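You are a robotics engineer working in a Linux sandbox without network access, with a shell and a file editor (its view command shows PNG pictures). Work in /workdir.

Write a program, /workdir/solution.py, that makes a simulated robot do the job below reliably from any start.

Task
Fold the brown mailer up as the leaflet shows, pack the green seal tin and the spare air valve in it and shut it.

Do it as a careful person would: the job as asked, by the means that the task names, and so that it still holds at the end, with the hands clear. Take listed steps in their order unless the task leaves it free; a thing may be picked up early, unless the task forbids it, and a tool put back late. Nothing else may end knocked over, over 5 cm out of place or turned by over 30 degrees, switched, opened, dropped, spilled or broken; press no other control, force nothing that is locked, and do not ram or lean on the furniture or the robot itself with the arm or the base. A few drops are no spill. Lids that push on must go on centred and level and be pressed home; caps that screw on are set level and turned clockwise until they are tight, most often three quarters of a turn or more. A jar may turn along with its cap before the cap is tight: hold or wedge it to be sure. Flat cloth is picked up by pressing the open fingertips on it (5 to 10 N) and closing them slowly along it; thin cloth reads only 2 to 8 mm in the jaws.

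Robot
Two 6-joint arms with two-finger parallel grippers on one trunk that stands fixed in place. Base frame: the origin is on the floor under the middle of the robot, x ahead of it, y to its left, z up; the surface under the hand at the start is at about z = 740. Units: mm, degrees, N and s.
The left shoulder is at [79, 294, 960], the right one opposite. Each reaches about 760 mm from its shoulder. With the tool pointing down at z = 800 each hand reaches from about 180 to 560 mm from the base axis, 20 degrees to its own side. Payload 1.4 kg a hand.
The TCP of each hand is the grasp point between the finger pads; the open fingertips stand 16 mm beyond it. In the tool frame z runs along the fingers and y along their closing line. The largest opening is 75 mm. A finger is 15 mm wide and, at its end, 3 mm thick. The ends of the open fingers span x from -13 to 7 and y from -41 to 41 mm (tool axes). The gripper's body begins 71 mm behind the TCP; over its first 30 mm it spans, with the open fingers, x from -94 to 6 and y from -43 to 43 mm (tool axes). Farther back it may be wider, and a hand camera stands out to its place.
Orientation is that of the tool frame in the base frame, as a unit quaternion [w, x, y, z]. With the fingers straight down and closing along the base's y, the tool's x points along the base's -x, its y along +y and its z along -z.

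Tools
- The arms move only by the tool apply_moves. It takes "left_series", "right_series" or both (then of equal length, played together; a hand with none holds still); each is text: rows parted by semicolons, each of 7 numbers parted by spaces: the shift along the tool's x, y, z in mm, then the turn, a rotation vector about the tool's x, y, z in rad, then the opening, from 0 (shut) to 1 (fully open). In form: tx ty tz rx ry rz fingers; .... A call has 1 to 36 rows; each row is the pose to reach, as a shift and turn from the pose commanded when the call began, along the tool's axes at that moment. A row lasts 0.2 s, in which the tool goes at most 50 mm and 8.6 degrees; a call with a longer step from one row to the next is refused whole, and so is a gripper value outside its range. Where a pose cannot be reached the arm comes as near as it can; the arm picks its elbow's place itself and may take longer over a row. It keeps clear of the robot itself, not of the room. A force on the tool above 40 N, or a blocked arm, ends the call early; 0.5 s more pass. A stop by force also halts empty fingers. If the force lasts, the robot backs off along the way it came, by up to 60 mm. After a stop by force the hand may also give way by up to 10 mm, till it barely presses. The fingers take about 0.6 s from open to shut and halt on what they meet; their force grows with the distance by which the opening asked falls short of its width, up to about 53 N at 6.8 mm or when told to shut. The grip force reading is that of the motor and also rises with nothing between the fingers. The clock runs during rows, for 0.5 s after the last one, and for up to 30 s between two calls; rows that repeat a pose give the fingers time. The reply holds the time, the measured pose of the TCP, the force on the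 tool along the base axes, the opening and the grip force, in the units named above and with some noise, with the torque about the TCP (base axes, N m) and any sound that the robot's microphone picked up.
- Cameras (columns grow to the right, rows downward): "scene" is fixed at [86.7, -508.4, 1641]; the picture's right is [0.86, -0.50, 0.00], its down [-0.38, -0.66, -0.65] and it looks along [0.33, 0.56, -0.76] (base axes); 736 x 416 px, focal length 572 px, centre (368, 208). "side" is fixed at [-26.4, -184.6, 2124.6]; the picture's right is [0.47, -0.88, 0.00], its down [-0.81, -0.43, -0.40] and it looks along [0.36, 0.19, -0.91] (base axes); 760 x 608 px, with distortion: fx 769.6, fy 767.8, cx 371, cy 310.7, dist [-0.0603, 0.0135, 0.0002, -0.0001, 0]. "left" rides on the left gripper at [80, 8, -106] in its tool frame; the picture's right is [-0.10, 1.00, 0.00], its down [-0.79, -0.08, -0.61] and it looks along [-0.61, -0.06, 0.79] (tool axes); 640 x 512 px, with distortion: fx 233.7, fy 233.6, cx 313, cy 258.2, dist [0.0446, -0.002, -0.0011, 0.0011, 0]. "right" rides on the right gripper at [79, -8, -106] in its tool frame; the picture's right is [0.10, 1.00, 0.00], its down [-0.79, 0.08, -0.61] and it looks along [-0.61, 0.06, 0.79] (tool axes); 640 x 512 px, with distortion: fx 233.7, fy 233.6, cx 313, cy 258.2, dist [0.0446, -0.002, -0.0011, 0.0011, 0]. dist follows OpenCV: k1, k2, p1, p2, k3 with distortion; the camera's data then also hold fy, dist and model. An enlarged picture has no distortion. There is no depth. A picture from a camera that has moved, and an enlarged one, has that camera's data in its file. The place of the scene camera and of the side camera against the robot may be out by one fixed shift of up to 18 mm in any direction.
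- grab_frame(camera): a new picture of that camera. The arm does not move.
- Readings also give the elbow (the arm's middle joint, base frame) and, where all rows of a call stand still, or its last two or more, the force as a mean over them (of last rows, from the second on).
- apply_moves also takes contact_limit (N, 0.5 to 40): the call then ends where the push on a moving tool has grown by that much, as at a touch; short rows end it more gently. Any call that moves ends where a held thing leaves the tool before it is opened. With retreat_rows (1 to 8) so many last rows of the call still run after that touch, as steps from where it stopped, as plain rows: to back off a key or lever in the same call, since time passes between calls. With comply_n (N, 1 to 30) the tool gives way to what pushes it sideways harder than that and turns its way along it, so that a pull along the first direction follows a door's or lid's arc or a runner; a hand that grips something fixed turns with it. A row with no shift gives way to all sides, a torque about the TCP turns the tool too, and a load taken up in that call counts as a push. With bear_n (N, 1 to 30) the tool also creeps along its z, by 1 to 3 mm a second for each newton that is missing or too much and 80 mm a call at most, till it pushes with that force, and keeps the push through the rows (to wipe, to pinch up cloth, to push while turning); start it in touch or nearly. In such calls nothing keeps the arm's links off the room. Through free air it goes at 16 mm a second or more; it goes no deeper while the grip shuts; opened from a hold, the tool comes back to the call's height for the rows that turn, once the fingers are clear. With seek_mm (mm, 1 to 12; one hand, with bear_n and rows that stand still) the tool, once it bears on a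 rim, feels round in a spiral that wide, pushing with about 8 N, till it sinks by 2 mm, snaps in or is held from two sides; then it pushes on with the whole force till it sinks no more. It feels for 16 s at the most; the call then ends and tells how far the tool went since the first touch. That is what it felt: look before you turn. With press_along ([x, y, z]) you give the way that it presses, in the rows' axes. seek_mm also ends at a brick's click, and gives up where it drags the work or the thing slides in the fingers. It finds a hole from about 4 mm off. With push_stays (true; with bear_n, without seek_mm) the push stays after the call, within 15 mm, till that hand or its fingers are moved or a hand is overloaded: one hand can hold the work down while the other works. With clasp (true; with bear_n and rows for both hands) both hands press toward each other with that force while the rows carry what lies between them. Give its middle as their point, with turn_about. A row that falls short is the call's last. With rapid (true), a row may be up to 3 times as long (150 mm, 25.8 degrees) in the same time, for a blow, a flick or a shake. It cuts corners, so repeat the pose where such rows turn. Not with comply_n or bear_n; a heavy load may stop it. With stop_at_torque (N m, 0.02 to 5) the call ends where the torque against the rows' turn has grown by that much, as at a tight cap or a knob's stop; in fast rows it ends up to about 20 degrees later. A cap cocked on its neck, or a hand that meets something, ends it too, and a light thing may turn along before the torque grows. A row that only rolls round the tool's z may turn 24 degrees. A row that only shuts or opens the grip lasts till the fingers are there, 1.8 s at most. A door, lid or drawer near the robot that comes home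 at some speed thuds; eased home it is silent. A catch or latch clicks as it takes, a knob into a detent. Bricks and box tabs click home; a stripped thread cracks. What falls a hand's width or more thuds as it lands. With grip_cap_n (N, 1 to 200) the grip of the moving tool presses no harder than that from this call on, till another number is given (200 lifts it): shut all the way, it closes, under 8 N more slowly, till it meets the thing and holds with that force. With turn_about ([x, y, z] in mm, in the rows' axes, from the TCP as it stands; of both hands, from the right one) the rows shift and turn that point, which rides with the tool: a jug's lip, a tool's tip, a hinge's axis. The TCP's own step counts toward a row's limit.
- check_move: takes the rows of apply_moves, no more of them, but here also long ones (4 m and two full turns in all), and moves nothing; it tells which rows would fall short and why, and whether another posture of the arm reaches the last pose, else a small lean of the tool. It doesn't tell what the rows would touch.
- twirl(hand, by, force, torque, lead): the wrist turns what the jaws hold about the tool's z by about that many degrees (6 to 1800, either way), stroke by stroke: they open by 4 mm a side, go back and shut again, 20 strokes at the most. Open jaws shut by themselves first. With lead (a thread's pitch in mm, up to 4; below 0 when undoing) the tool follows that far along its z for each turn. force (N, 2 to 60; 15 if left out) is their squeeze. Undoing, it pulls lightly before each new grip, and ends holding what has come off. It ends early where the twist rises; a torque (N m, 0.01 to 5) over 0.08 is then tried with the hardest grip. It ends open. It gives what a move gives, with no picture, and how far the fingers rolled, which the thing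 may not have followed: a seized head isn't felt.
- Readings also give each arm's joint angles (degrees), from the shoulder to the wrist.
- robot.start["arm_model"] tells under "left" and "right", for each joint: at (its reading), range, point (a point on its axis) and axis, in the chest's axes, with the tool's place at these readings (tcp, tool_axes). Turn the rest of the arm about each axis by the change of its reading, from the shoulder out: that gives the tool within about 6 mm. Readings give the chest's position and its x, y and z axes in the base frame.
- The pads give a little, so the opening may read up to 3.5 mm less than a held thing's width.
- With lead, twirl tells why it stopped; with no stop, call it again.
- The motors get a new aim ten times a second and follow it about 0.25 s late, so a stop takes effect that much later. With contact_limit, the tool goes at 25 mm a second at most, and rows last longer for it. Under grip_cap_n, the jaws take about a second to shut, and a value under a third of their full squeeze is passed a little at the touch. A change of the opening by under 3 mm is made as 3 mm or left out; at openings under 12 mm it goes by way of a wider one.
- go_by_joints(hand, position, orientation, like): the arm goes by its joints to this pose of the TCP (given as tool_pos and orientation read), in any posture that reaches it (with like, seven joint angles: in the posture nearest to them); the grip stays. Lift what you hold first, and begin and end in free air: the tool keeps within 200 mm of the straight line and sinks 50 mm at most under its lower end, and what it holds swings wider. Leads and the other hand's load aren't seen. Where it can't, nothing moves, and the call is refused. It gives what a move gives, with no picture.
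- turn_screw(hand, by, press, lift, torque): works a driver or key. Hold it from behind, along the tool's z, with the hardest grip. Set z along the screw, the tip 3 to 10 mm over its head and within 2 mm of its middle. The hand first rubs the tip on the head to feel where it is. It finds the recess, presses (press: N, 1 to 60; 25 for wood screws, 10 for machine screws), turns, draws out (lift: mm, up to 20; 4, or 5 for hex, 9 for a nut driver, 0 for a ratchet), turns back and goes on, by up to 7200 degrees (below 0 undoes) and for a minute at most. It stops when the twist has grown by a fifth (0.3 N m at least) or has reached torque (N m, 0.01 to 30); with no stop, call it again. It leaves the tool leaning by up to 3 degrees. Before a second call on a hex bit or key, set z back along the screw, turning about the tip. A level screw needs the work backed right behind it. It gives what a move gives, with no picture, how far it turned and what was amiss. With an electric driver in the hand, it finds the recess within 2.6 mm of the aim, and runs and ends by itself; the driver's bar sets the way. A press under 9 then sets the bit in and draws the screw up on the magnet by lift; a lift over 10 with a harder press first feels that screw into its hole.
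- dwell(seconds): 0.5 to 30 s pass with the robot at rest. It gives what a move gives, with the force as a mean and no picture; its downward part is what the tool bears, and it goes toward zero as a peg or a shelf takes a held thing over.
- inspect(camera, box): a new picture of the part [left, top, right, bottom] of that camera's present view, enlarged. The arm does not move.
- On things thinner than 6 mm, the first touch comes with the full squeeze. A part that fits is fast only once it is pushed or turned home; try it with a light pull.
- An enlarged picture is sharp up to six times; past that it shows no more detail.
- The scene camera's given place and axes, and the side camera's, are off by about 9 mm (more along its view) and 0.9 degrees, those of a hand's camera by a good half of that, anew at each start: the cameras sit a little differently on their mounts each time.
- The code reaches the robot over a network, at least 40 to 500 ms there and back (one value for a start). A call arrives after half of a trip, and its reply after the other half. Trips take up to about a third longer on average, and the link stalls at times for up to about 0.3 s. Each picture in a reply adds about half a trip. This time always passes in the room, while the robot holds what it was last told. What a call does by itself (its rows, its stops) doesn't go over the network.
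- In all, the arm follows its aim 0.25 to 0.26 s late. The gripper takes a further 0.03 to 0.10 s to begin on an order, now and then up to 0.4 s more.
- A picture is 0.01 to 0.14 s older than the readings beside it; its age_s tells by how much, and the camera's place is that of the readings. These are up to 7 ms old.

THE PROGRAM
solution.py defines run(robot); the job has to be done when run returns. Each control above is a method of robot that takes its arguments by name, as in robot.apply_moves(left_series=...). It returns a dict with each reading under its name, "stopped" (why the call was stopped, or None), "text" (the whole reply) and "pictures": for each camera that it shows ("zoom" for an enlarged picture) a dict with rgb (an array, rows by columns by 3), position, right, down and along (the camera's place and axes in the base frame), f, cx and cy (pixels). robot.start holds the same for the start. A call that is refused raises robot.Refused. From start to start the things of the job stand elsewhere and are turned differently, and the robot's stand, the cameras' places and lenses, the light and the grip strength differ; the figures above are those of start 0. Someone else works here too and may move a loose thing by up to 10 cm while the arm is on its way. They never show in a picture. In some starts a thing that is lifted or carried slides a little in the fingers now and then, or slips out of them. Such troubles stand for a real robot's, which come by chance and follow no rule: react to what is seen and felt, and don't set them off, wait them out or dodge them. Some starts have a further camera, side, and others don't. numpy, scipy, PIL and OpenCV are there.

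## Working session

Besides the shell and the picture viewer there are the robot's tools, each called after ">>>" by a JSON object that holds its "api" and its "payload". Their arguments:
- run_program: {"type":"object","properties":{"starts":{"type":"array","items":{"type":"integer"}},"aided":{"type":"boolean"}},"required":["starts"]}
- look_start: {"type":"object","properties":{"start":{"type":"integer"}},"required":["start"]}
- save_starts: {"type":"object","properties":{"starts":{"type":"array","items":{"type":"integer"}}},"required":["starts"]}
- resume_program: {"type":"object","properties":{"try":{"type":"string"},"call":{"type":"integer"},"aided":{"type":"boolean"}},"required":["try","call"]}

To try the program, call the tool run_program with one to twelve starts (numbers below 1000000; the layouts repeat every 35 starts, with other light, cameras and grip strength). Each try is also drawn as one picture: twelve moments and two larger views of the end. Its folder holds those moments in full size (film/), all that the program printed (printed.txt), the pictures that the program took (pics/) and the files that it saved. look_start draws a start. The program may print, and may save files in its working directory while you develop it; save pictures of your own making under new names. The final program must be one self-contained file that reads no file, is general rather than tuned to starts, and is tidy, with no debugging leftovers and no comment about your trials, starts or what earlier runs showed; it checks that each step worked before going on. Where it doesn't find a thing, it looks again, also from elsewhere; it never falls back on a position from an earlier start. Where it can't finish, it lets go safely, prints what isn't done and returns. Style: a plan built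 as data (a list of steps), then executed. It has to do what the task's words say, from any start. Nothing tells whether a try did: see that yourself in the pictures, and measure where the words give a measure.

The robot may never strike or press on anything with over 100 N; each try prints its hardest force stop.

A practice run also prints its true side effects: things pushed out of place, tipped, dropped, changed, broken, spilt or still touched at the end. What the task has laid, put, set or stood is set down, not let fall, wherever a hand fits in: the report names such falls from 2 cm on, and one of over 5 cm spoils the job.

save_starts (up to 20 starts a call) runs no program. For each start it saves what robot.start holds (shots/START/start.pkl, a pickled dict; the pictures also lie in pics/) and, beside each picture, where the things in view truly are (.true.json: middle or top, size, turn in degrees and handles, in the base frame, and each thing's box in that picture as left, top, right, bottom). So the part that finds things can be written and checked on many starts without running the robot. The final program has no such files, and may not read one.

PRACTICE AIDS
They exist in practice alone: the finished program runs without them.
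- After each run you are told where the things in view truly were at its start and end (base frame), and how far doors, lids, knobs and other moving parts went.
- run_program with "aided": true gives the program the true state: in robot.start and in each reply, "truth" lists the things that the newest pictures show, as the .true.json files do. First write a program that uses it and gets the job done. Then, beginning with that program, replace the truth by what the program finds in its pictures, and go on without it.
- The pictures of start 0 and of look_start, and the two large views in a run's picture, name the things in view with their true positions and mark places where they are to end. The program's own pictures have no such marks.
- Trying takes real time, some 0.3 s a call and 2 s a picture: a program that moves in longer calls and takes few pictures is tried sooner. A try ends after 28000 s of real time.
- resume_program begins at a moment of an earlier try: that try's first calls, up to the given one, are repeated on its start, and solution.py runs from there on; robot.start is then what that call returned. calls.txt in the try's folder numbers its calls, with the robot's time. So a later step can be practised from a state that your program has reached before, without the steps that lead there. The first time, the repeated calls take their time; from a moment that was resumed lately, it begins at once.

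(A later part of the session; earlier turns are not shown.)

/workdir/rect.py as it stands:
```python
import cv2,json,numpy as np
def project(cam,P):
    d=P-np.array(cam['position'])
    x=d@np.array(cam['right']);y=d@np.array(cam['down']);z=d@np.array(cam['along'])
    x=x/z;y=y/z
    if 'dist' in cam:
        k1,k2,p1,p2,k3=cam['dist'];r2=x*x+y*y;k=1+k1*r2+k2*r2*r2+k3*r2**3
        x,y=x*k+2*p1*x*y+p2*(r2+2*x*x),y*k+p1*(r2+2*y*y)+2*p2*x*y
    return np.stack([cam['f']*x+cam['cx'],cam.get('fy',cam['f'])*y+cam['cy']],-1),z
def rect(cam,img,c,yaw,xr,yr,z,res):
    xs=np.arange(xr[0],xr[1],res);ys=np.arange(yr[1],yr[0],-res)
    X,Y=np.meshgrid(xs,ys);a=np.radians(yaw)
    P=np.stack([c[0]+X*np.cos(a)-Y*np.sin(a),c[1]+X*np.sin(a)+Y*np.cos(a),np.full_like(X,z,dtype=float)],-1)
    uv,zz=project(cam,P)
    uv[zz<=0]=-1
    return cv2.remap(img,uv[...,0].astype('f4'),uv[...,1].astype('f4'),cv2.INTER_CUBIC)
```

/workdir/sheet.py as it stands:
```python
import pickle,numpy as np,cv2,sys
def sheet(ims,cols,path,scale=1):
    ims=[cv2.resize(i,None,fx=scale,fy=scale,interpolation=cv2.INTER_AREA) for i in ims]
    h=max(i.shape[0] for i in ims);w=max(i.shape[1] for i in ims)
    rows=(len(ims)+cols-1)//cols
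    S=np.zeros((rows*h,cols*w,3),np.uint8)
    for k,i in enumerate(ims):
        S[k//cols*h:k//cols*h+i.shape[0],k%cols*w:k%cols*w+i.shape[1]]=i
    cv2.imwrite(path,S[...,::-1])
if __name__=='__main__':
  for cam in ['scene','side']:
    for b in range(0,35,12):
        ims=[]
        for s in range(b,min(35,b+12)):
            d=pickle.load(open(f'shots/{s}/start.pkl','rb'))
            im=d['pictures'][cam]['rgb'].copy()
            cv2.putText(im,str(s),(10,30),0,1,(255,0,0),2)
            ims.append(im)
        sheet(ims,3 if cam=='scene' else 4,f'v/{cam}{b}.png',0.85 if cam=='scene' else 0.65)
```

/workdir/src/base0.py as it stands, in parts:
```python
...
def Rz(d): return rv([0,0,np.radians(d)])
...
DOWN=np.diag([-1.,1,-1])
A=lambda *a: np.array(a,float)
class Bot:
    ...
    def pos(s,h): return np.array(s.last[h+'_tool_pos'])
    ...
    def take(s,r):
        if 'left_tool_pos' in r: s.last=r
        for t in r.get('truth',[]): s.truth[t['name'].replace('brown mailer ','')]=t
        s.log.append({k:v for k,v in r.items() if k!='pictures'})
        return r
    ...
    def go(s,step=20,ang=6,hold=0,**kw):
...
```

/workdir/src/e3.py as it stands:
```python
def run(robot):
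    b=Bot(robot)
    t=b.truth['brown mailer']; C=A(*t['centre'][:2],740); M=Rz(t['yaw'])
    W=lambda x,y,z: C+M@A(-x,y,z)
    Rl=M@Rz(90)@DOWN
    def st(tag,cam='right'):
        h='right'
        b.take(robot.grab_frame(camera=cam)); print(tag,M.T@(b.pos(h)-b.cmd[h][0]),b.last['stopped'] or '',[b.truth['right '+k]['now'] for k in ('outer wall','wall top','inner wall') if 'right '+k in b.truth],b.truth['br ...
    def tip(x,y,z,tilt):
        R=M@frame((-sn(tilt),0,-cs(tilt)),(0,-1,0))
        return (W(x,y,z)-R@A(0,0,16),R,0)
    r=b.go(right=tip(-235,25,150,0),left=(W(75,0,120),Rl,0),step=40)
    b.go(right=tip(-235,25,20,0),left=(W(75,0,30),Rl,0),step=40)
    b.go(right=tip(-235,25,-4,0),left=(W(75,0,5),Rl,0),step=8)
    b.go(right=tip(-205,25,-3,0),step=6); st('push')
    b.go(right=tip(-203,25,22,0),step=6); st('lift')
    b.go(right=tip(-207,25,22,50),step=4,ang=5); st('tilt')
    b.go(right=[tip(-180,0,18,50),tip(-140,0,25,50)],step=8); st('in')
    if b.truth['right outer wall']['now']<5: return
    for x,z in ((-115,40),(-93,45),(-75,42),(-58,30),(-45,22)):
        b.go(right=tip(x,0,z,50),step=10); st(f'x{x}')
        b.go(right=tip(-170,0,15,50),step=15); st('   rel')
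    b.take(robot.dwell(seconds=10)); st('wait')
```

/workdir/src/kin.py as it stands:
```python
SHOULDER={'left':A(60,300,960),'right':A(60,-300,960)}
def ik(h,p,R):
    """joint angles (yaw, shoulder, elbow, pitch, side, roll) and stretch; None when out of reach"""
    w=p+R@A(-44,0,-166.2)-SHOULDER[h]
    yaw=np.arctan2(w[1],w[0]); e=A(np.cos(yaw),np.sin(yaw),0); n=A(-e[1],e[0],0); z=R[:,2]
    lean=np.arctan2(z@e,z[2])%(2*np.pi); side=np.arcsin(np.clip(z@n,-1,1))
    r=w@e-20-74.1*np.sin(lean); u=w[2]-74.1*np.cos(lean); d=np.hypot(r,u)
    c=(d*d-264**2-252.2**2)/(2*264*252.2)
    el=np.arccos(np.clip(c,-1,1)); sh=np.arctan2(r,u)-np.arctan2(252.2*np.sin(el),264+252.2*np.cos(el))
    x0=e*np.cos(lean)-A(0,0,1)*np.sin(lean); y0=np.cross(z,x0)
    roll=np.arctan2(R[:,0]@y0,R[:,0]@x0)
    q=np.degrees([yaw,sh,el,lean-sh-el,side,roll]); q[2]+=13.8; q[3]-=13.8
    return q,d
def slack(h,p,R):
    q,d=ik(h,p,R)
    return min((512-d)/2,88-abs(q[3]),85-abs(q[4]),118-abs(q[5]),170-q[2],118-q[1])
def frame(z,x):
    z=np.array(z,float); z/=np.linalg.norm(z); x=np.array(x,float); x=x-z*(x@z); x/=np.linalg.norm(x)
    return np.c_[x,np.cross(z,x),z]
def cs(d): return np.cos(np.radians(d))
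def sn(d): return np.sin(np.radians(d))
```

>>> {"api": "run_program", "payload": {"starts": [2], "aided": true}}

```text
start 2: the program ran to its end; ended at 15 s after 11 calls; force stops 0; side effects: parcel is still touched; parcel right inner is still touched; picture: runs/011_start2/film.png
truly, at the start (base frame, mm): brown mailer middle [374.0, 7.0, 741.0], turned -99.0 degrees; green seal tin middle [331.0, 299.0, 748.0], turned -179.0 degrees; brown mailer inside top [378.0, 6.0, 743.0], turned -99.0 degrees; spare air valve middle [314.0, -303.0, 749.0], turned 92.0 degrees; brown mailer left front ear middle [313.0, 131.0, 741.0], turned to -0.0 degrees (shut 90.0, open 0.0); brown mailer left outer wall middle [394.0, 129.0, 741.0], turned to -0.0 degrees (shut 90.0, open 0.0); brown mailer left wall top middle [400.0, 162.0, 741.0], turned to -0.0 degrees (shut 90.0, open 0.0); brown mailer left inner wall middle [405.0, 195.0, 741.0], turned to -0.0 degrees (shut 90.0, open 0.0); brown mailer front wall middle [293.0, 20.0, 741.0], turned to 0.0 degrees (shut 90.0, open 0.0); brown mailer right front ear middle [276.0, -91.0, 741.0], turned to -0.0 degrees (shut 90.0, open 0.0); brown mailer left back ear middle [472.0, 104.0, 741.0], turned to 0.0 degrees (shut 90.0, open 0.0); brown mailer right outer wall middle [354.0, -116.0, 741.0], turned to -0.0 degrees (shut 90.0, open 0.0); brown mailer right wall top middle [348.0, -149.0, 741.0], turned to -0.0 degrees (shut 90.0, open 0.0); brown mailer right inner wall middle [343.0, -182.0, 741.0], turned to -0.0 degrees (shut 90.0, open 0.0); brown mailer back wall middle [455.0, -7.0, 741.0], turned to -0.0 degrees (shut 90.0, open 0.0); brown mailer right back ear middle [435.0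, -118.0, 741.0], turned to 0.0 degrees (shut 90.0, open 0.0)
truly, at the end (base frame, mm): brown mailer middle [375.0, 67.0, 741.0], turned -105.0 degrees; green seal tin middle [331.0, 299.0, 748.0], turned -179.0 degrees; brown mailer inside top [379.0, 66.0, 743.0], turned -105.0 degrees; spare air valve middle [314.0, -303.0, 749.0], turned 92.0 degrees; brown mailer right inner wall middle [324.0, -116.0, 742.0], turned to 0.8 degrees (shut 90.0, open 0.0); brown mailer left outer wall middle [408.0, 187.0, 742.0], turned to 0.0 degrees (shut 90.0, open 0.0); brown mailer right wall top middle [333.0, -85.0, 742.0], turned to 0.7 degrees (shut 90.0, open 0.0); brown mailer front wall middle [296.0, 89.0, 742.0], turned to 0.0 degrees (shut 90.0, open 0.0); brown mailer left front ear middle [327.0, 197.0, 742.0], turned to 0.0 degrees (shut 90.0, open 0.0); brown mailer back wall middle [454.0, 46.0, 742.0], turned to 0.0 degrees (shut 90.0, open 0.0); brown mailer left back ear middle [482.0, 154.0, 742.0], turned to 0.1 degrees (shut 90.0, open 0.0); brown mailer left wall top middle [417.0, 220.0, 742.0], turned to -0.0 degrees (shut 90.0, open 0.0); brown mailer right outer wall middle [342.0, -52.0, 742.0], turned to 0.0 degrees (shut 90.0, open 0.0); brown mailer right back ear middle [422.0, -62.0, 742.0], turned to 0.1 degrees (shut 90.0, open 0.0); brown mailer left inner wall middle [425.0, 251.0, 742.0], turned to -0.0 degrees (shut 90.0, open 0.0); brown mailer right front ear middle [267.0, -19.0, 742.0], turned to 0.0 degrees (shut 90.0, open 0.0)
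truly, parts that move: brown mailer left front ear turns from 90 (shut) to 0 (open) degrees: -0 at the start, -0 to -0 on the way, 0 at the end; brown mailer left outer wall turns from 90 (shut) to 0 (open) degrees: -0 at the start, -0 to -0 on the way, 0 at the end; brown mailer left wall top turns from 90 (shut) to 0 (open) degrees: -0 at the start, -0 to -0 on the way, -0 at the end; brown mailer left inner wall turns from 90 (shut) to 0 (open) degrees: -0 at the start, -0 to -0 on the way, -0 at the end; brown mailer front wall turns from 90 (shut) to 0 (open) degrees: 0 at the start, 0 to 0 on the way, 0 at the end; brown mailer right front ear turns from 90 (shut) to 0 (open) degrees: -0 at the start, -0 to -0 on the way, 0 at the end; brown mailer left back ear turns from 90 (shut) to 0 (open) degrees: 0 at the start, 0 to 0.1 on the way, 0.1 at the end; brown mailer right outer wall turns from 90 (shut) to 0 (open) degrees: -0 at the start, -0 to 4.4 on the way, 0 at the end
push [12.8 -3.1  2.2]  [-0.0, -0.0, 0.0] 0
lift [12.7 -2.7 -2.3]  [4.4, 4.9, 4.5] 0
tilt [ 11.9  -0.8 -10.3]  [0.1, 2.8, 2.9] 0
in [ 18.7  -9.9 -16.2]  [0.0, 0.7, 0.8] 0
```

```bash
cd /workdir; python3 - <<'E'
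s=open('src/e3.py').read()
s=s.replace("return (W(x,y,z)-R@A(0,0,16),R,0)","sg=-np.sign((M.T@R[:,1])[0])\n        return (W(x,y,z)-R@A(0,-sg*37.5*g,16),R,g)").replace("def tip(x,y,z,tilt)","def tip(x,y,z,tilt,g=1)")
a=s.index("    r=b.go(right=tip(-235,25,150");e=s.index("    if b.truth['right outer")
s=s[:a]+'''    r=b.go(right=tip(-232,25,150,15),left=(W(75,0,120),Rl,0),step=40)
    b.go(right=tip(-232,25,20,15),left=(W(75,0,30),Rl,0),step=40)
    b.go(right=tip(-232,25,-3,15),left=(W(75,0,5),Rl,0),step=8)
    b.go(right=tip(-205,25,-1,15),step=6); st('push')
    b.go(right=tip(-205,25,25,25),step=6); st('lift')
    b.go(right=tip(-207,25,25,58),step=4,ang=5); st('tilt')
    b.go(right=[tip(-180,0,22,58),tip(-140,0,25,58)],step=8); st('in')
'''+s[e:].replace("z,50)","z,50,0)").replace("15,50)","15,50,0)").replace("    for x,z in","    b.go(right=[tip(-130,0,40,58),tip(-190,0,20,58),tip(-190,0,20,50,0)],step=15); st('out')\n    for x,z in")
open('src/e3.py','w').write(s)
E
cat src/e3.py | tail -18; cat src/base0.py src/kin.py src/e3.py > solution.py
```

```text
        b.take(robot.grab_frame(camera=cam)); print(tag,M.T@(b.pos(h)-b.cmd[h][0]),b.last['stopped'] or '',[b.truth['right '+k]['now'] for k in ('outer wall','wall top','inner wall') if 'right '+k in b.truth],b.truth['brown mailer']['tilt'])
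    def tip(x,y,z,tilt,g=1):
        R=M@frame((-sn(tilt),0,-cs(tilt)),(0,-1,0))
        sg=-np.sign((M.T@R[:,1])[0])
        return (W(x,y,z)-R@A(0,-sg*37.5*g,16),R,g)
    r=b.go(right=tip(-232,25,150,15),left=(W(75,0,120),Rl,0),step=40)
    b.go(right=tip(-232,25,20,15),left=(W(75,0,30),Rl,0),step=40)
    b.go(right=tip(-232,25,-3,15),left=(W(75,0,5),Rl,0),step=8)
    b.go(right=tip(-205,25,-1,15),step=6); st('push')
    b.go(right=tip(-205,25,25,25),step=6); st('lift')
    b.go(right=tip(-207,25,25,58),step=4,ang=5); st('tilt')
    b.go(right=[tip(-180,0,22,58),tip(-140,0,25,58)],step=8); st('in')
    if b.truth['right outer wall']['now']<5: return
    b.go(right=[tip(-130,0,40,58),tip(-190,0,20,58),tip(-190,0,20,50,0)],step=15); st('out')
    for x,z in ((-115,40),(-93,45),(-75,42),(-58,30),(-45,22)):
        b.go(right=tip(x,0,z,50,0),step=10); st(f'x{x}')
        b.go(right=tip(-170,0,15,50,0),step=15); st('   rel')
    b.take(robot.dwell(seconds=10)); st('wait')
```

```bash
cd /workdir; sed -i 's/b.go(right=\[tip(-130,0,40,58),tip(-190,0,20,58),tip(-190,0,20,50,0)\],step=15); st(.out.)/b.go(right=tip(-120,0,40,58),step=10); st("x-120"); b.go(right=[tip(-200,0,15,58),tip(-260,0,12,58),tip(-260,0,12,55,0)],step=15,hold=3); st("out"); b.go(right=tip(-170,0,12,55,0))/' src/e3.py;  cat src/base0.py src/kin.py src/e3.py > solution.py
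```

```text
(no output)
```

>>> {"api": "run_program", "payload": {"starts": [2], "aided": true}}

```text
start 2: the program ran to its end; ended at 15 s after 11 calls; force stops 0; side effects: parcel is still touched; picture: runs/012_start2/film.png
truly, at the start (base frame, mm): brown mailer middle [374.0, 7.0, 741.0], turned -99.0 degrees; green seal tin middle [331.0, 299.0, 748.0], turned -179.0 degrees; brown mailer inside top [378.0, 6.0, 743.0], turned -99.0 degrees; spare air valve middle [314.0, -303.0, 749.0], turned 92.0 degrees; brown mailer left front ear middle [313.0, 131.0, 741.0], turned to -0.0 degrees (shut 90.0, open 0.0); brown mailer left outer wall middle [394.0, 129.0, 741.0], turned to -0.0 degrees (shut 90.0, open 0.0); brown mailer left wall top middle [400.0, 162.0, 741.0], turned to -0.0 degrees (shut 90.0, open 0.0); brown mailer left inner wall middle [405.0, 195.0, 741.0], turned to -0.0 degrees (shut 90.0, open 0.0); brown mailer front wall middle [293.0, 20.0, 741.0], turned to 0.0 degrees (shut 90.0, open 0.0); brown mailer right front ear middle [276.0, -91.0, 741.0], turned to -0.0 degrees (shut 90.0, open 0.0); brown mailer left back ear middle [472.0, 104.0, 741.0], turned to 0.0 degrees (shut 90.0, open 0.0); brown mailer right outer wall middle [354.0, -116.0, 741.0], turned to -0.0 degrees (shut 90.0, open 0.0); brown mailer right wall top middle [348.0, -149.0, 741.0], turned to -0.0 degrees (shut 90.0, open 0.0); brown mailer right inner wall middle [343.0, -182.0, 741.0], turned to -0.0 degrees (shut 90.0, open 0.0); brown mailer back wall middle [455.0, -7.0, 741.0], turned to -0.0 degrees (shut 90.0, open 0.0); brown mailer right back ear middle [435.0, -118.0, 741.0], turned to 0.0 degrees (shut 90.0, open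 0.0)
truly, at the end (base frame, mm): brown mailer middle [374.0, 7.0, 741.0], turned -99.0 degrees; green seal tin middle [331.0, 299.0, 748.0], turned -179.0 degrees; brown mailer inside top [378.0, 6.0, 743.0], turned -99.0 degrees; spare air valve middle [314.0, -303.0, 749.0], turned 92.0 degrees; brown mailer left outer wall middle [394.0, 129.0, 741.0], turned to 0.0 degrees (shut 90.0, open 0.0); brown mailer right outer wall middle [354.0, -116.0, 741.0], turned to -0.0 degrees (shut 90.0, open 0.0); brown mailer right wall top middle [349.0, -149.0, 742.0], turned to 0.7 degrees (shut 90.0, open 0.0); brown mailer left wall top middle [400.0, 162.0, 742.0], turned to -0.0 degrees (shut 90.0, open 0.0); brown mailer right inner wall middle [343.0, -182.0, 742.0], turned to 0.8 degrees (shut 90.0, open 0.0); brown mailer left back ear middle [472.0, 105.0, 741.0], turned to 0.0 degrees (shut 90.0, open 0.0); brown mailer left front ear middle [313.0, 131.0, 741.0], turned to 0.0 degrees (shut 90.0, open 0.0); brown mailer right front ear middle [276.0, -91.0, 742.0], turned to -0.0 degrees (shut 90.0, open 0.0); brown mailer right back ear middle [435.0, -117.0, 742.0], turned to -0.0 degrees (shut 90.0, open 0.0); brown mailer left inner wall middle [405.0, 195.0, 742.0], turned to -0.0 degrees (shut 90.0, open 0.0); brown mailer front wall middle [293.0, 20.0, 742.0], turned to 0.0 degrees (shut 90.0, open 0.0); brown mailer back wall middle [455.0, -7.0, 741.0], turned to 0.0 degrees (shut 90.0, open 0.0)
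truly, parts that move: brown mailer left front ear turns from 90 (shut) to 0 (open) degrees: -0 at the start, -0 to -0 on the way, 0 at the end; brown mailer left outer wall turns from 90 (shut) to 0 (open) degrees: -0 at the start, -0 to -0 on the way, 0 at the end; brown mailer left wall top turns from 90 (shut) to 0 (open) degrees: -0 at the start, -0 to -0 on the way, -0 at the end; brown mailer left inner wall turns from 90 (shut) to 0 (open) degrees: -0 at the start, -0 to -0 on the way, -0 at the end; brown mailer front wall turns from 90 (shut) to 0 (open) degrees: 0 at the start, 0 to 0 on the way, 0 at the end; brown mailer right front ear turns from 90 (shut) to 0 (open) degrees: -0 at the start, -0 to -0 on the way, -0 at the end; brown mailer left back ear turns from 90 (shut) to 0 (open) degrees: 0 at the start, 0 to 0 on the way, 0 at the end; brown mailer right outer wall turns from 90 (shut) to 0 (open) degrees: -0 at the start, -0 to 4.9 on the way, -0 at the end
push [12.7 -5.5 -0.8]  [-0.0, -0.0, -0.0] 0
lift [ 8.6 -2.9 -5.1]  [4.9, 4.0, 3.6] 0
tilt [ 2.4 -0.3 -2.8]  [-0.0, 0.7, 0.8] 0
in [ 0.4 -3.5  0.2]  [-0.0, 0.7, 0.8] 0
```

```bash
cd /workdir; cat > src/e4.py <<'E'
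def run(robot):
    b=Bot(robot)
    t=b.truth['brown mailer']; C=A(*t['centre'][:2],740); M=Rz(t['yaw'])
    W=lambda x,y,z: C+M@A(x,y,z)
    Rl=M@Rz(90)@DOWN
    def st(tag,cam='right'):
        h='right'
        b.take(robot.grab_frame(camera=cam)); print(tag,M.T@(b.pos(h)-b.cmd[h][0]),b.last['stopped'] or '',[b.truth[k]['now'] for k in ('right front ear','front wall')],b.truth['brown mailer']['centre'])
    def tip(x,z,tilt):
        R=M@frame((-sn(tilt),0,-cs(tilt)),(0,-1,0))
        return (W(x,-78,z)-R@A(0,0,16),R,0)
    r=b.go(right=tip(150,150,0),left=(W(-40,-75,120),Rl,0),step=40)
    b.go(right=tip(150,20,0),left=(W(-40,-75,30),Rl,0),step=40)
    b.go(right=tip(150,-4,0),left=(W(-40,-75,3),Rl,0),step=8)
    b.go(right=tip(122,-2,0),step=6); st('push')
    arc=lambda a,t=0,pre=19,dz=2: tip(90+48*cs(a)+3-pre,48*sn(a)+dz,t)
    b.go(right=[arc(a) for a in (10,20,30)],step=6); st('30')
    b.go(right=[arc(a) for a in (40,50)],step=6); st('50')
    b.go(right=[tip(97,36,10),tip(92,33,20)],step=6); st('90')
    if b.truth['right front ear']['now']<30: return
    b.go(right=[tip(150,20,30)],step=15); st(' rel')
    b.go(right=[tip(150,8,50),tip(115,10,50)],step=15)
    for x,z in ((85,36),(72,30),(60,20),(50,8)):
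        b.go(right=[tip(105,25,50),tip(x+5,z+5,50),tip(x,z,50)],step=10); st(f'x{x}')
        b.go(right=[tip(x+5,z+5,50),tip(105,25,50),tip(130,15,50)],step=15); st('   rel')
    b.take(robot.dwell(seconds=20)); st('wait')
E
cat src/base0.py src/kin.py src/e4.py > solution.py
```

```text
(no output)
```

>>> {"api": "run_program", "payload": {"starts": [2], "aided": true}}

```text
start 2: the program ran to its end; ended at 12 s after 11 calls; force stops 0; side effects: parcel front is still touched; picture: runs/013_start2/film.png
truly, at the start (base frame, mm): brown mailer middle [374.0, 7.0, 741.0], turned -99.0 degrees; green seal tin middle [331.0, 299.0, 748.0], turned -179.0 degrees; brown mailer inside top [378.0, 6.0, 743.0], turned -99.0 degrees; spare air valve middle [314.0, -303.0, 749.0], turned 92.0 degrees; brown mailer left front ear middle [313.0, 131.0, 741.0], turned to -0.0 degrees (shut 90.0, open 0.0); brown mailer left outer wall middle [394.0, 129.0, 741.0], turned to -0.0 degrees (shut 90.0, open 0.0); brown mailer left wall top middle [400.0, 162.0, 741.0], turned to -0.0 degrees (shut 90.0, open 0.0); brown mailer left inner wall middle [405.0, 195.0, 741.0], turned to -0.0 degrees (shut 90.0, open 0.0); brown mailer front wall middle [293.0, 20.0, 741.0], turned to 0.0 degrees (shut 90.0, open 0.0); brown mailer right front ear middle [276.0, -91.0, 741.0], turned to -0.0 degrees (shut 90.0, open 0.0); brown mailer left back ear middle [472.0, 104.0, 741.0], turned to 0.0 degrees (shut 90.0, open 0.0); brown mailer right outer wall middle [354.0, -116.0, 741.0], turned to -0.0 degrees (shut 90.0, open 0.0); brown mailer right wall top middle [348.0, -149.0, 741.0], turned to -0.0 degrees (shut 90.0, open 0.0); brown mailer right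 inner wall middle [343.0, -182.0, 741.0], turned to -0.0 degrees (shut 90.0, open 0.0); brown mailer back wall middle [455.0, -7.0, 741.0], turned to -0.0 degrees (shut 90.0, open 0.0); brown mailer right back ear middle [435.0, -118.0, 741.0], turned to 0.0 degrees (shut 90.0, open 0.0)
truly, at the end (base frame, mm): brown mailer middle [374.0, 7.0, 742.0], turned -99.0 degrees; green seal tin middle [331.0, 299.0, 748.0], turned -179.0 degrees; brown mailer inside top [378.0, 6.0, 743.0], turned -99.0 degrees; spare air valve middle [314.0, -303.0, 749.0], turned 92.0 degrees; brown mailer right front ear middle [276.0, -91.0, 742.0], turned to 0.0 degrees (shut 90.0, open 0.0); brown mailer front wall middle [293.0, 20.0, 741.0], turned to -0.0 degrees (shut 90.0, open 0.0); brown mailer left front ear middle [313.0, 131.0, 741.0], turned to 0.0 degrees (shut 90.0, open 0.0); brown mailer right outer wall middle [354.0, -116.0, 742.0], turned to -0.0 degrees (shut 90.0, open 0.0); brown mailer right wall top middle [348.0, -149.0, 742.0], turned to -0.0 degrees (shut 90.0, open 0.0); brown mailer left outer wall middle [394.0, 129.0, 742.0], turned to 0.0 degrees (shut 90.0, open 0.0); brown mailer right inner wall middle [343.0, -182.0, 742.0], turned to -0.0 degrees (shut 90.0, open 0.0); brown mailer left wall top middle [400.0, 162.0, 742.0], turned to -0.0 degrees (shut 90.0, open 0.0); brown mailer left inner wall middle [405.0, 195.0, 742.0], turned to -0.0 degrees (shut 90.0, open 0.0); brown mailer right back ear middle [435.0, -118.0, 742.0], turned to -0.0 degrees (shut 90.0, open 0.0); brown mailer back wall middle [455.0, -7.0, 742.0], turned to -0.0 degrees (shut 90.0, open 0.0); brown mailer left back ear middle [472.0, 104.0, 742.0], turned to -0.0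 degrees (shut 90.0, open 0.0)
truly, parts that move: brown mailer left front ear turns from 90 (shut) to 0 (open) degrees: -0 at the start, -0 to -0 on the way, 0 at the end; brown mailer left outer wall turns from 90 (shut) to 0 (open) degrees: -0 at the start, -0 to -0 on the way, 0 at the end; brown mailer left wall top turns from 90 (shut) to 0 (open) degrees: -0 at the start, -0 to -0 on the way, -0 at the end; brown mailer left inner wall turns from 90 (shut) to 0 (open) degrees: -0 at the start, -0 to -0 on the way, -0 at the end; brown mailer front wall turns from 90 (shut) to 0 (open) degrees: 0 at the start, 0 to 0 on the way, -0 at the end; brown mailer right front ear turns from 90 (shut) to 0 (open) degrees: -0 at the start, -0 to -0 on the way, 0 at the end; brown mailer left back ear turns from 90 (shut) to 0 (open) degrees: 0 at the start, 0 to 0 on the way, -0 at the end; brown mailer right outer wall turns from 90 (shut) to 0 (open) degrees: -0 at the start, -0 to -0 on the way, -0 at the end
push [18.9 -4.4  2.3]  [0.0, -0.0] [374.0, 7.0, 742.0]
30 [ 1.4  0.9 -2.5]  [0.0, -0.0] [374.0, 7.0, 742.0]
50 [ 1.   1.3 -2.7]  [0.0, -0.0] [374.0, 7.0, 742.0]
90 [ 5.6 -2.9 -2.1]  [0.0, -0.0] [374.0, 7.0, 742.0]
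```

```bash
cd /workdir; python3 - <<'E'
s=open('src/e4.py').read()
s=s.replace("b.go(right=tip(122,-2,0),step=6); st('push')","b.go(right=tip(116,-2,0),step=6); st('push'); b.go(right=tip(116,8,0),step=1); st('rise')").replace("pre=19","pre=24").replace("(10,20,30)","(20,30)").replace("tip(97,36,10),tip(92,33,20)","tip(92,36,10),tip(87,33,20)")
open('src/e4.py','w').write(s)
E
cat src/base0.py src/kin.py src/e4.py > solution.py
```

```text
(no output)
```

>>> {"api": "run_program", "payload": {"starts": [2], "aided": true}}

```text
start 2: the program ran to its end; ended at 15 s after 13 calls; force stops 0; side effects: parcel front is still touched; parcel right front ear is still touched; picture: runs/014_start2/film.png
truly, at the start (base frame, mm): brown mailer middle [374.0, 7.0, 741.0], turned -99.0 degrees; green seal tin middle [331.0, 299.0, 748.0], turned -179.0 degrees; brown mailer inside top [378.0, 6.0, 743.0], turned -99.0 degrees; spare air valve middle [314.0, -303.0, 749.0], turned 92.0 degrees; brown mailer left front ear middle [313.0, 131.0, 741.0], turned to -0.0 degrees (shut 90.0, open 0.0); brown mailer left outer wall middle [394.0, 129.0, 741.0], turned to -0.0 degrees (shut 90.0, open 0.0); brown mailer left wall top middle [400.0, 162.0, 741.0], turned to -0.0 degrees (shut 90.0, open 0.0); brown mailer left inner wall middle [405.0, 195.0, 741.0], turned to -0.0 degrees (shut 90.0, open 0.0); brown mailer front wall middle [293.0, 20.0, 741.0], turned to 0.0 degrees (shut 90.0, open 0.0); brown mailer right front ear middle [276.0, -91.0, 741.0], turned to -0.0 degrees (shut 90.0, open 0.0); brown mailer left back ear middle [472.0, 104.0, 741.0], turned to 0.0 degrees (shut 90.0, open 0.0); brown mailer right outer wall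 middle [354.0, -116.0, 741.0], turned to -0.0 degrees (shut 90.0, open 0.0); brown mailer right wall top middle [348.0, -149.0, 741.0], turned to -0.0 degrees (shut 90.0, open 0.0); brown mailer right inner wall middle [343.0, -182.0, 741.0], turned to -0.0 degrees (shut 90.0, open 0.0); brown mailer back wall middle [455.0, -7.0, 741.0], turned to -0.0 degrees (shut 90.0, open 0.0); brown mailer right back ear middle [435.0, -118.0, 741.0], turned to 0.0 degrees (shut 90.0, open 0.0)
truly, at the end (base frame, mm): brown mailer middle [374.0, 7.0, 742.0], turned -99.0 degrees; green seal tin middle [331.0, 299.0, 748.0], turned -179.0 degrees; brown mailer inside top [378.0, 6.0, 743.0], turned -99.0 degrees; spare air valve middle [314.0, -303.0, 749.0], turned 92.0 degrees; brown mailer right front ear middle [276.0, -90.0, 749.0], turned to 18.4 degrees (shut 90.0, open 0.0); brown mailer front wall middle [293.0, 20.0, 741.0], turned to -0.0 degrees (shut 90.0, open 0.0); brown mailer left front ear middle [313.0, 131.0, 741.0], turned to 0.0 degrees (shut 90.0, open 0.0); brown mailer right outer wall middle [354.0, -116.0, 742.0], turned to -0.0 degrees (shut 90.0, open 0.0); brown mailer right wall top middle [348.0, -149.0, 742.0], turned to -0.0 degrees (shut 90.0, open 0.0); brown mailer right inner wall middle [343.0, -182.0, 742.0], turned to -0.0 degrees (shut 90.0, open 0.0); brown mailer left outer wall middle [394.0, 129.0, 742.0], turned to 0.0 degrees (shut 90.0, open 0.0); brown mailer left wall top middle [400.0, 162.0, 742.0], turned to -0.0 degrees (shut 90.0, open 0.0); brown mailer left inner wall middle [405.0, 195.0, 742.0], turned to -0.0 degrees (shut 90.0, open 0.0); brown mailer right back ear middle [435.0, -118.0, 742.0], turned to -0.0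 degrees (shut 90.0, open 0.0); brown mailer back wall middle [455.0, -7.0, 742.0], turned to -0.0 degrees (shut 90.0, open 0.0); brown mailer left back ear middle [472.0, 104.0, 742.0], turned to -0.0 degrees (shut 90.0, open 0.0)
truly, parts that move: brown mailer left front ear turns from 90 (shut) to 0 (open) degrees: -0 at the start, -0 to -0 on the way, 0 at the end; brown mailer left outer wall turns from 90 (shut) to 0 (open) degrees: -0 at the start, -0 to -0 on the way, 0 at the end; brown mailer left wall top turns from 90 (shut) to 0 (open) degrees: -0 at the start, -0 to -0 on the way, -0 at the end; brown mailer left inner wall turns from 90 (shut) to 0 (open) degrees: -0 at the start, -0 to -0 on the way, -0 at the end; brown mailer front wall turns from 90 (shut) to 0 (open) degrees: 0 at the start, 0 to 0 on the way, -0 at the end; brown mailer right front ear turns from 90 (shut) to 0 (open) degrees: -0 at the start, -0 to 41.5 on the way, 18.4 at the end; brown mailer left back ear turns from 90 (shut) to 0 (open) degrees: 0 at the start, 0 to 0 on the way, -0 at the end; brown mailer right outer wall turns from 90 (shut) to 0 (open) degrees: -0 at the start, -0 to -0 on the way, -0 at the end
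push [19.8 -5.   2.4]  [0.0, -0.0] [374.0, 7.0, 742.0]
rise [17.  -4.5 -2.2]  [5.4, -0.0] [374.0, 7.0, 742.0]
30 [17.  -4.4 -2.5]  [28.9, -0.0] [374.0, 7.0, 742.0]
50 [21.9 -4.4 -5.8]  [41.5, -0.0] [374.0, 7.0, 742.0]
90 [ 40.3  -4.6 -14.8]  [18.4, -0.0] [374.0, 7.0, 742.0]
```

```bash
cd /workdir; python3 - <<'E'
s=open('src/e4.py').read()
s=s.replace("b.go(right=[arc(a) for a in (40,50)],step=6); st('50')","b.go(right=[arc(a,dz=5,pre=20) for a in (40,50)],step=6); st('50')").replace("tip(92,36,10),tip(87,33,20)","tip(97,48,0),tip(88,51,0),tip(80,50,0)")
s=s.replace("if b.truth['right front ear']['now']<30: return","if b.truth['right front ear']['now']<60: return")
s=s.replace("b.go(right=[tip(150,20,30)],step=15)","b.go(right=[tip(100,60,0),tip(160,50,0),tip(160,20,30)],step=15)")
open('src/e4.py','w').write(s)
E
cat src/base0.py src/kin.py src/e4.py > solution.py
```

```text
(no output)
```

>>> {"api": "run_program", "payload": {"starts": [2], "aided": true}}

```text
start 2: the program ran to its end; ended at 14 s after 13 calls; force stops 0; side effects: parcel front is still touched; picture: runs/015_start2/film.png
truly, at the start (base frame, mm): brown mailer middle [374.0, 7.0, 741.0], turned -99.0 degrees; green seal tin middle [331.0, 299.0, 748.0], turned -179.0 degrees; brown mailer inside top [378.0, 6.0, 743.0], turned -99.0 degrees; spare air valve middle [314.0, -303.0, 749.0], turned 92.0 degrees; brown mailer left front ear middle [313.0, 131.0, 741.0], turned to -0.0 degrees (shut 90.0, open 0.0); brown mailer left outer wall middle [394.0, 129.0, 741.0], turned to -0.0 degrees (shut 90.0, open 0.0); brown mailer left wall top middle [400.0, 162.0, 741.0], turned to -0.0 degrees (shut 90.0, open 0.0); brown mailer left inner wall middle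 [405.0, 195.0, 741.0], turned to -0.0 degrees (shut 90.0, open 0.0); brown mailer front wall middle [293.0, 20.0, 741.0], turned to 0.0 degrees (shut 90.0, open 0.0); brown mailer right front ear middle [276.0, -91.0, 741.0], turned to -0.0 degrees (shut 90.0, open 0.0); brown mailer left back ear middle [472.0, 104.0, 741.0], turned to 0.0 degrees (shut 90.0, open 0.0); brown mailer right outer wall middle [354.0, -116.0, 741.0], turned to -0.0 degrees (shut 90.0, open 0.0); brown mailer right wall top middle [348.0, -149.0, 741.0], turned to -0.0 degrees (shut 90.0, open 0.0); brown mailer right inner wall middle [343.0, -182.0, 741.0], turned to -0.0 degrees (shut 90.0, open 0.0); brown mailer back wall middle [455.0, -7.0, 741.0], turned to -0.0 degrees (shut 90.0, open 0.0); brown mailer right back ear middle [435.0, -118.0, 741.0], turned to 0.0 degrees (shut 90.0, open 0.0)
truly, at the end (base frame, mm): brown mailer middle [374.0, 7.0, 742.0], turned -99.0 degrees; green seal tin middle [331.0, 299.0, 748.0], turned -179.0 degrees; brown mailer inside top [378.0, 6.0, 743.0], turned -99.0 degrees; spare air valve middle [314.0, -303.0, 749.0], turned 92.0 degrees; brown mailer right front ear middle [276.0, -91.0, 746.0], turned to 11.6 degrees (shut 90.0, open 0.0); brown mailer front wall middle [293.0, 20.0, 741.0], turned to -0.0 degrees (shut 90.0, open 0.0); brown mailer left front ear middle [313.0, 131.0, 741.0], turned to 0.0 degrees (shut 90.0, open 0.0); brown mailer right outer wall middle [354.0, -116.0, 742.0], turned to -0.0 degrees (shut 90.0, open 0.0); brown mailer right wall top middle [348.0, -149.0, 742.0], turned to -0.0 degrees (shut 90.0, open 0.0); brown mailer left outer wall middle [394.0, 129.0, 742.0], turned to 0.0 degrees (shut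 90.0, open 0.0); brown mailer right inner wall middle [343.0, -182.0, 742.0], turned to -0.0 degrees (shut 90.0, open 0.0); brown mailer left wall top middle [400.0, 162.0, 742.0], turned to -0.0 degrees (shut 90.0, open 0.0); brown mailer left inner wall middle [405.0, 195.0, 742.0], turned to -0.0 degrees (shut 90.0, open 0.0); brown mailer right back ear middle [435.0, -118.0, 742.0], turned to -0.0 degrees (shut 90.0, open 0.0); brown mailer back wall middle [455.0, -7.0, 742.0], turned to -0.0 degrees (shut 90.0, open 0.0); brown mailer left back ear middle [472.0, 104.0, 742.0], turned to -0.0 degrees (shut 90.0, open 0.0)
truly, parts that move: brown mailer left front ear turns from 90 (shut) to 0 (open) degrees: -0 at the start, -0 to -0 on the way, 0 at the end; brown mailer left outer wall turns from 90 (shut) to 0 (open) degrees: -0 at the start, -0 to -0 on the way, 0 at the end; brown mailer left wall top turns from 90 (shut) to 0 (open) degrees: -0 at the start, -0 to -0 on the way, -0 at the end; brown mailer left inner wall turns from 90 (shut) to 0 (open) degrees: -0 at the start, -0 to -0 on the way, -0 at the end; brown mailer front wall turns from 90 (shut) to 0 (open) degrees: 0 at the start, 0 to 0 on the way, -0 at the end; brown mailer right front ear turns from 90 (shut) to 0 (open) degrees: -0 at the start, -0 to 28.9 on the way, 11.6 at the end; brown mailer left back ear turns from 90 (shut) to 0 (open) degrees: 0 at the start, 0 to 0 on the way, -0 at the end; brown mailer right outer wall turns from 90 (shut) to 0 (open) degrees: -0 at the start, -0 to -0 on the way, -0 at the end
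push [19.8 -5.   2.4]  [0.0, -0.0] [374.0, 7.0, 742.0]
rise [17.  -4.5 -2.2]  [5.4, -0.0] [374.0, 7.0, 742.0]
30 [17.  -4.4 -2.5]  [28.9, -0.0] [374.0, 7.0, 742.0]
50 [ 1.1  0.6 -2.4]  [11.6, -0.0] [374.0, 7.0, 742.0]
90 [21.7  0.3 -7.2]  [11.6, -0.0] [374.0, 7.0, 742.0]
```

```bash
cd /workdir; python3 - <<'E'
import cv2,glob
from sheet import sheet
fs=sorted(glob.glob('runs/015_start2/pics/*right.png'))
sheet([cv2.imread(f)[...,::-1] for f in [fs[3],fs[-1]]]+[cv2.imread(sorted(glob.glob('runs/015_start2/film/*.png'))[-1])[...,::-1]],3,'v/a.png',1)
E
```

```text
(no output)
```

View /workdir/v/a.png

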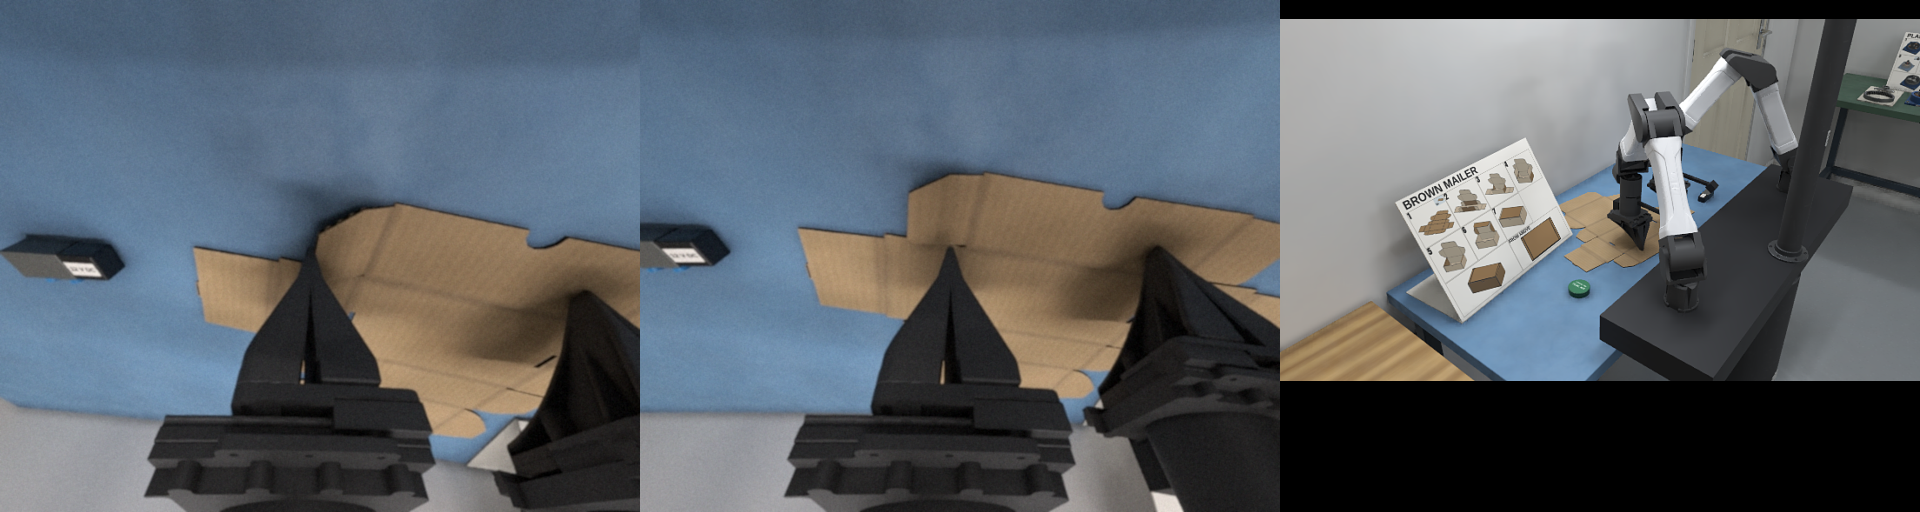

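```bash
cd /workdir; cat > src/e4.py <<'E'
def run(robot):
    b=Bot(robot)
    t=b.truth['brown mailer']; C=A(*t['centre'][:2],740); M=Rz(t['yaw'])
    W=lambda x,y,z: C+M@A(x,y,z)
    Rl=M@frame((sn(20),0,-cs(20)),(0,-1,0))
    def st(tag,cam='right'):
        h='right'
        b.take(robot.grab_frame(camera=cam)); print(tag,M.T@(b.pos(h)-b.cmd[h][0]),b.last['stopped'] or '',[b.truth[k]['now'] for k in ('right front ear','front wall')],b.truth['brown mailer']['centre'])
    def tip(x,z,tilt):
        R=M@frame((-sn(tilt),0,-cs(tilt)),(0,-1,0))
        return (W(x,-78,z)-R@A(0,0,16),R,0)
    r=b.go(right=tip(150,150,0),left=(W(-40,-75,120),Rl,0),step=40)
    b.go(right=tip(150,20,0),left=(W(-40,-75,30),Rl,0),step=40)
    b.go(right=tip(150,-4,0),left=(W(-40,-75,3),Rl,0),step=8)
    b.go(right=tip(116,-2,0),step=6); b.go(right=tip(116,8,0),step=1)
    arc=lambda a,t=0,pre=24,dz=2: tip(90+48*cs(a)+3-pre,48*sn(a)+dz,t)
    b.go(right=[arc(a) for a in (20,30,40,45)],step=6); st('45')
    b.go(right=[tip(160,40,0),tip(160,20,55),tip(160,2,55)],step=15); st(' rel')
    b.go(right=[tip(125,2,55)],step=8); st('under')
    for x,z in ((105,30),(88,36),(72,33),(60,23),(50,10)):
        b.go(right=[tip(110,15,55),tip(x+5,z+5,55),tip(x,z,55)],step=10); st(f'x{x}')
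        b.go(right=[tip(x+5,z+5,55),tip(105,25,55),tip(140,10,55)],step=15); st('   rel')
    b.take(robot.dwell(seconds=15)); st('wait')
E
cat src/base0.py src/kin.py src/e4.py > solution.py
```

```text
(no output)
```

>>> {"api": "run_program", "payload": {"starts": [2], "aided": true}}

```text
start 2: the program ran to its end; ended at 57 s after 33 calls; force stops 0; side effects: parcel front is still touched; picture: runs/016_start2/film.png
truly, at the start (base frame, mm): brown mailer middle [374.0, 7.0, 741.0], turned -99.0 degrees; green seal tin middle [331.0, 299.0, 748.0], turned -179.0 degrees; brown mailer inside top [378.0, 6.0, 743.0], turned -99.0 degrees; spare air valve middle [314.0, -303.0, 749.0], turned 92.0 degrees; brown mailer left front ear middle [313.0, 131.0, 741.0], turned to -0.0 degrees (shut 90.0, open 0.0); brown mailer left outer wall middle [394.0, 129.0, 741.0], turned to -0.0 degrees (shut 90.0, open 0.0); brown mailer left wall top middle [400.0, 162.0, 741.0], turned to -0.0 degrees (shut 90.0, open 0.0); brown mailer left inner wall middle [405.0, 195.0, 741.0], turned to -0.0 degrees (shut 90.0, open 0.0); brown mailer front wall middle [293.0, 20.0, 741.0], turned to 0.0 degrees (shut 90.0, open 0.0); brown mailer right front ear middle [276.0, -91.0, 741.0], turned to -0.0 degrees (shut 90.0, open 0.0); brown mailer left back ear middle [472.0, 104.0, 741.0], turned to 0.0 degrees (shut 90.0, open 0.0); brown mailer right outer wall middle [354.0, -116.0, 741.0], turned to -0.0 degrees (shut 90.0, open 0.0); brown mailer right wall top middle [348.0, -149.0, 741.0], turned to -0.0 degrees (shut 90.0, open 0.0); brown mailer right inner wall middle [343.0, -182.0, 741.0], turned to -0.0 degrees (shut 90.0, open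 0.0); brown mailer back wall middle [455.0, -7.0, 741.0], turned to -0.0 degrees (shut 90.0, open 0.0); brown mailer right back ear middle [435.0, -118.0, 741.0], turned to 0.0 degrees (shut 90.0, open 0.0)
truly, at the end (base frame, mm): brown mailer middle [373.0, 4.0, 742.0], turned -99.0 degrees; green seal tin middle [331.0, 299.0, 748.0], turned -179.0 degrees; brown mailer inside top [377.0, 3.0, 743.0], turned -99.0 degrees; spare air valve middle [314.0, -303.0, 749.0], turned 92.0 degrees; brown mailer front wall middle [292.0, 17.0, 741.0], turned to 0.0 degrees (shut 90.0, open 0.0); brown mailer left front ear middle [312.0, 128.0, 742.0], turned to 0.0 degrees (shut 90.0, open 0.0); brown mailer right front ear middle [275.0, -93.0, 749.0], turned to 18.2 degrees (shut 90.0, open 0.0); brown mailer right inner wall middle [342.0, -184.0, 742.0], turned to -0.0 degrees (shut 90.0, open 0.0); brown mailer right wall top middle [347.0, -152.0, 742.0], turned to -0.0 degrees (shut 90.0, open 0.0); brown mailer right outer wall middle [353.0, -118.0, 742.0], turned to -0.0 degrees (shut 90.0, open 0.0); brown mailer left outer wall middle [393.0, 126.0, 742.0], turned to 0.0 degrees (shut 90.0, open 0.0); brown mailer left wall top middle [399.0, 160.0, 742.0], turned to -0.0 degrees (shut 90.0, open 0.0); brown mailer left inner wall middle [404.0, 192.0, 742.0], turned to -0.0 degrees (shut 90.0, open 0.0); brown mailer back wall middle [454.0, -9.0, 742.0], turned to -0.0 degrees (shut 90.0, open 0.0); brown mailer left back ear middle [471.0, 102.0, 742.0], turned to -0.0 degrees (shut 90.0, open 0.0); brown mailer right back ear middle [434.0, -120.0, 742.0], turned to -0.0 degrees (shut 90.0, open 0.0)
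truly, parts that move: brown mailer left front ear turns from 90 (shut) to 0 (open) degrees: -0 at the start, -0 to -0 on the way, 0 at the end; brown mailer left outer wall turns from 90 (shut) to 0 (open) degrees: -0 at the start, -0 to -0 on the way, 0 at the end; brown mailer left wall top turns from 90 (shut) to 0 (open) degrees: -0 at the start, -0 to -0 on the way, -0 at the end; brown mailer left inner wall turns from 90 (shut) to 0 (open) degrees: -0 at the start, -0 to -0 on the way, -0 at the end; brown mailer front wall turns from 90 (shut) to 0 (open) degrees: 0 at the start, 0 to 0 on the way, 0 at the end; brown mailer right front ear turns from 90 (shut) to 0 (open) degrees: -0 at the start, -0 to 44.6 on the way, 18.2 at the end; brown mailer left back ear turns from 90 (shut) to 0 (open) degrees: 0 at the start, 0 to 0 on the way, -0 at the end; brown mailer right outer wall turns from 90 (shut) to 0 (open) degrees: -0 at the start, -0 to -0 on the way, -0 at the end
45 [17.8 -4.4 -1.2]  [44.6, -0.0] [374.0, 6.0, 742.0]
 rel [-2.5 -1.  26. ]  [18.2, -0.0] [374.0, 6.0, 742.0]
under [31.2 -1.3 26.1]  [18.2, -0.0] [374.0, 6.0, 742.0]
x105 [22.6 -3.2 20.3]  [18.2, -0.0] [374.0, 6.0, 742.0]
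   rel [26.8  2.7 29.2]  [18.2, -0.0] [374.0, 6.0, 742.0]
x88 [23.  -3.1 15.1]  [18.2, -0.0] [374.0, 6.0, 742.0]
   rel [27.1  3.  29.2]  [18.2, -0.0] [374.0, 6.0, 742.0]
x72 [24.7 -4.6 10.4]  [18.2, -0.0] [374.0, 5.0, 742.0]
   rel [26.7  1.9 29.4]  [18.2, -0.0] [374.0, 5.0, 742.0]
x60 [28.8 -4.6  7.6]  [18.2, -0.0] [373.0, 5.0, 742.0]
   rel [26.5  2.  29.1]  [18.2, -0.0] [373.0, 5.0, 742.0]
x50 [32.5 -3.3  5.3]  [18.2, 0.0] [373.0, 5.0, 742.0]
   rel [27.8  2.6 29.2]  [18.2, 0.0] [373.0, 5.0, 742.0]
wait [28.   1.2 29.7]  [18.2, 0.0] [373.0, 4.0, 742.0]
```

```bash
cd /workdir; python3 - <<'E'
from rect import *
from sheet import sheet
import pickle
ims=[]
for s in range(35):
    d=pickle.load(open(f'shots/{s}/start.pkl','rb'))
    os_=[rect(p,p['rgb'],(0,0),-90,(-750,850),(50,900),740,4) for p in (d['pictures'][c] for c in ('scene','side'))]
    sc=[cv2.GaussianBlur(np.abs(o[...,2].astype('f4')-o[...,0]),(0,0),2) for o in os_]
    o=np.where((sc[0]>sc[1])[...,None],os_[0],os_[1]).copy()
    for x in (200,400,600): cv2.line(o,(0,(900-x)//4),(400,(900-x)//4),(255,255,0),1)
    cv2.line(o,(750//4,0),(750//4,300),(255,255,0),1)
    cv2.putText(o,str(s),(5,20),0,.7,(255,0,0),2)
    ims.append(o)
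sheet(ims,5,'v/a.png')
E
```

```text
(no output)
```

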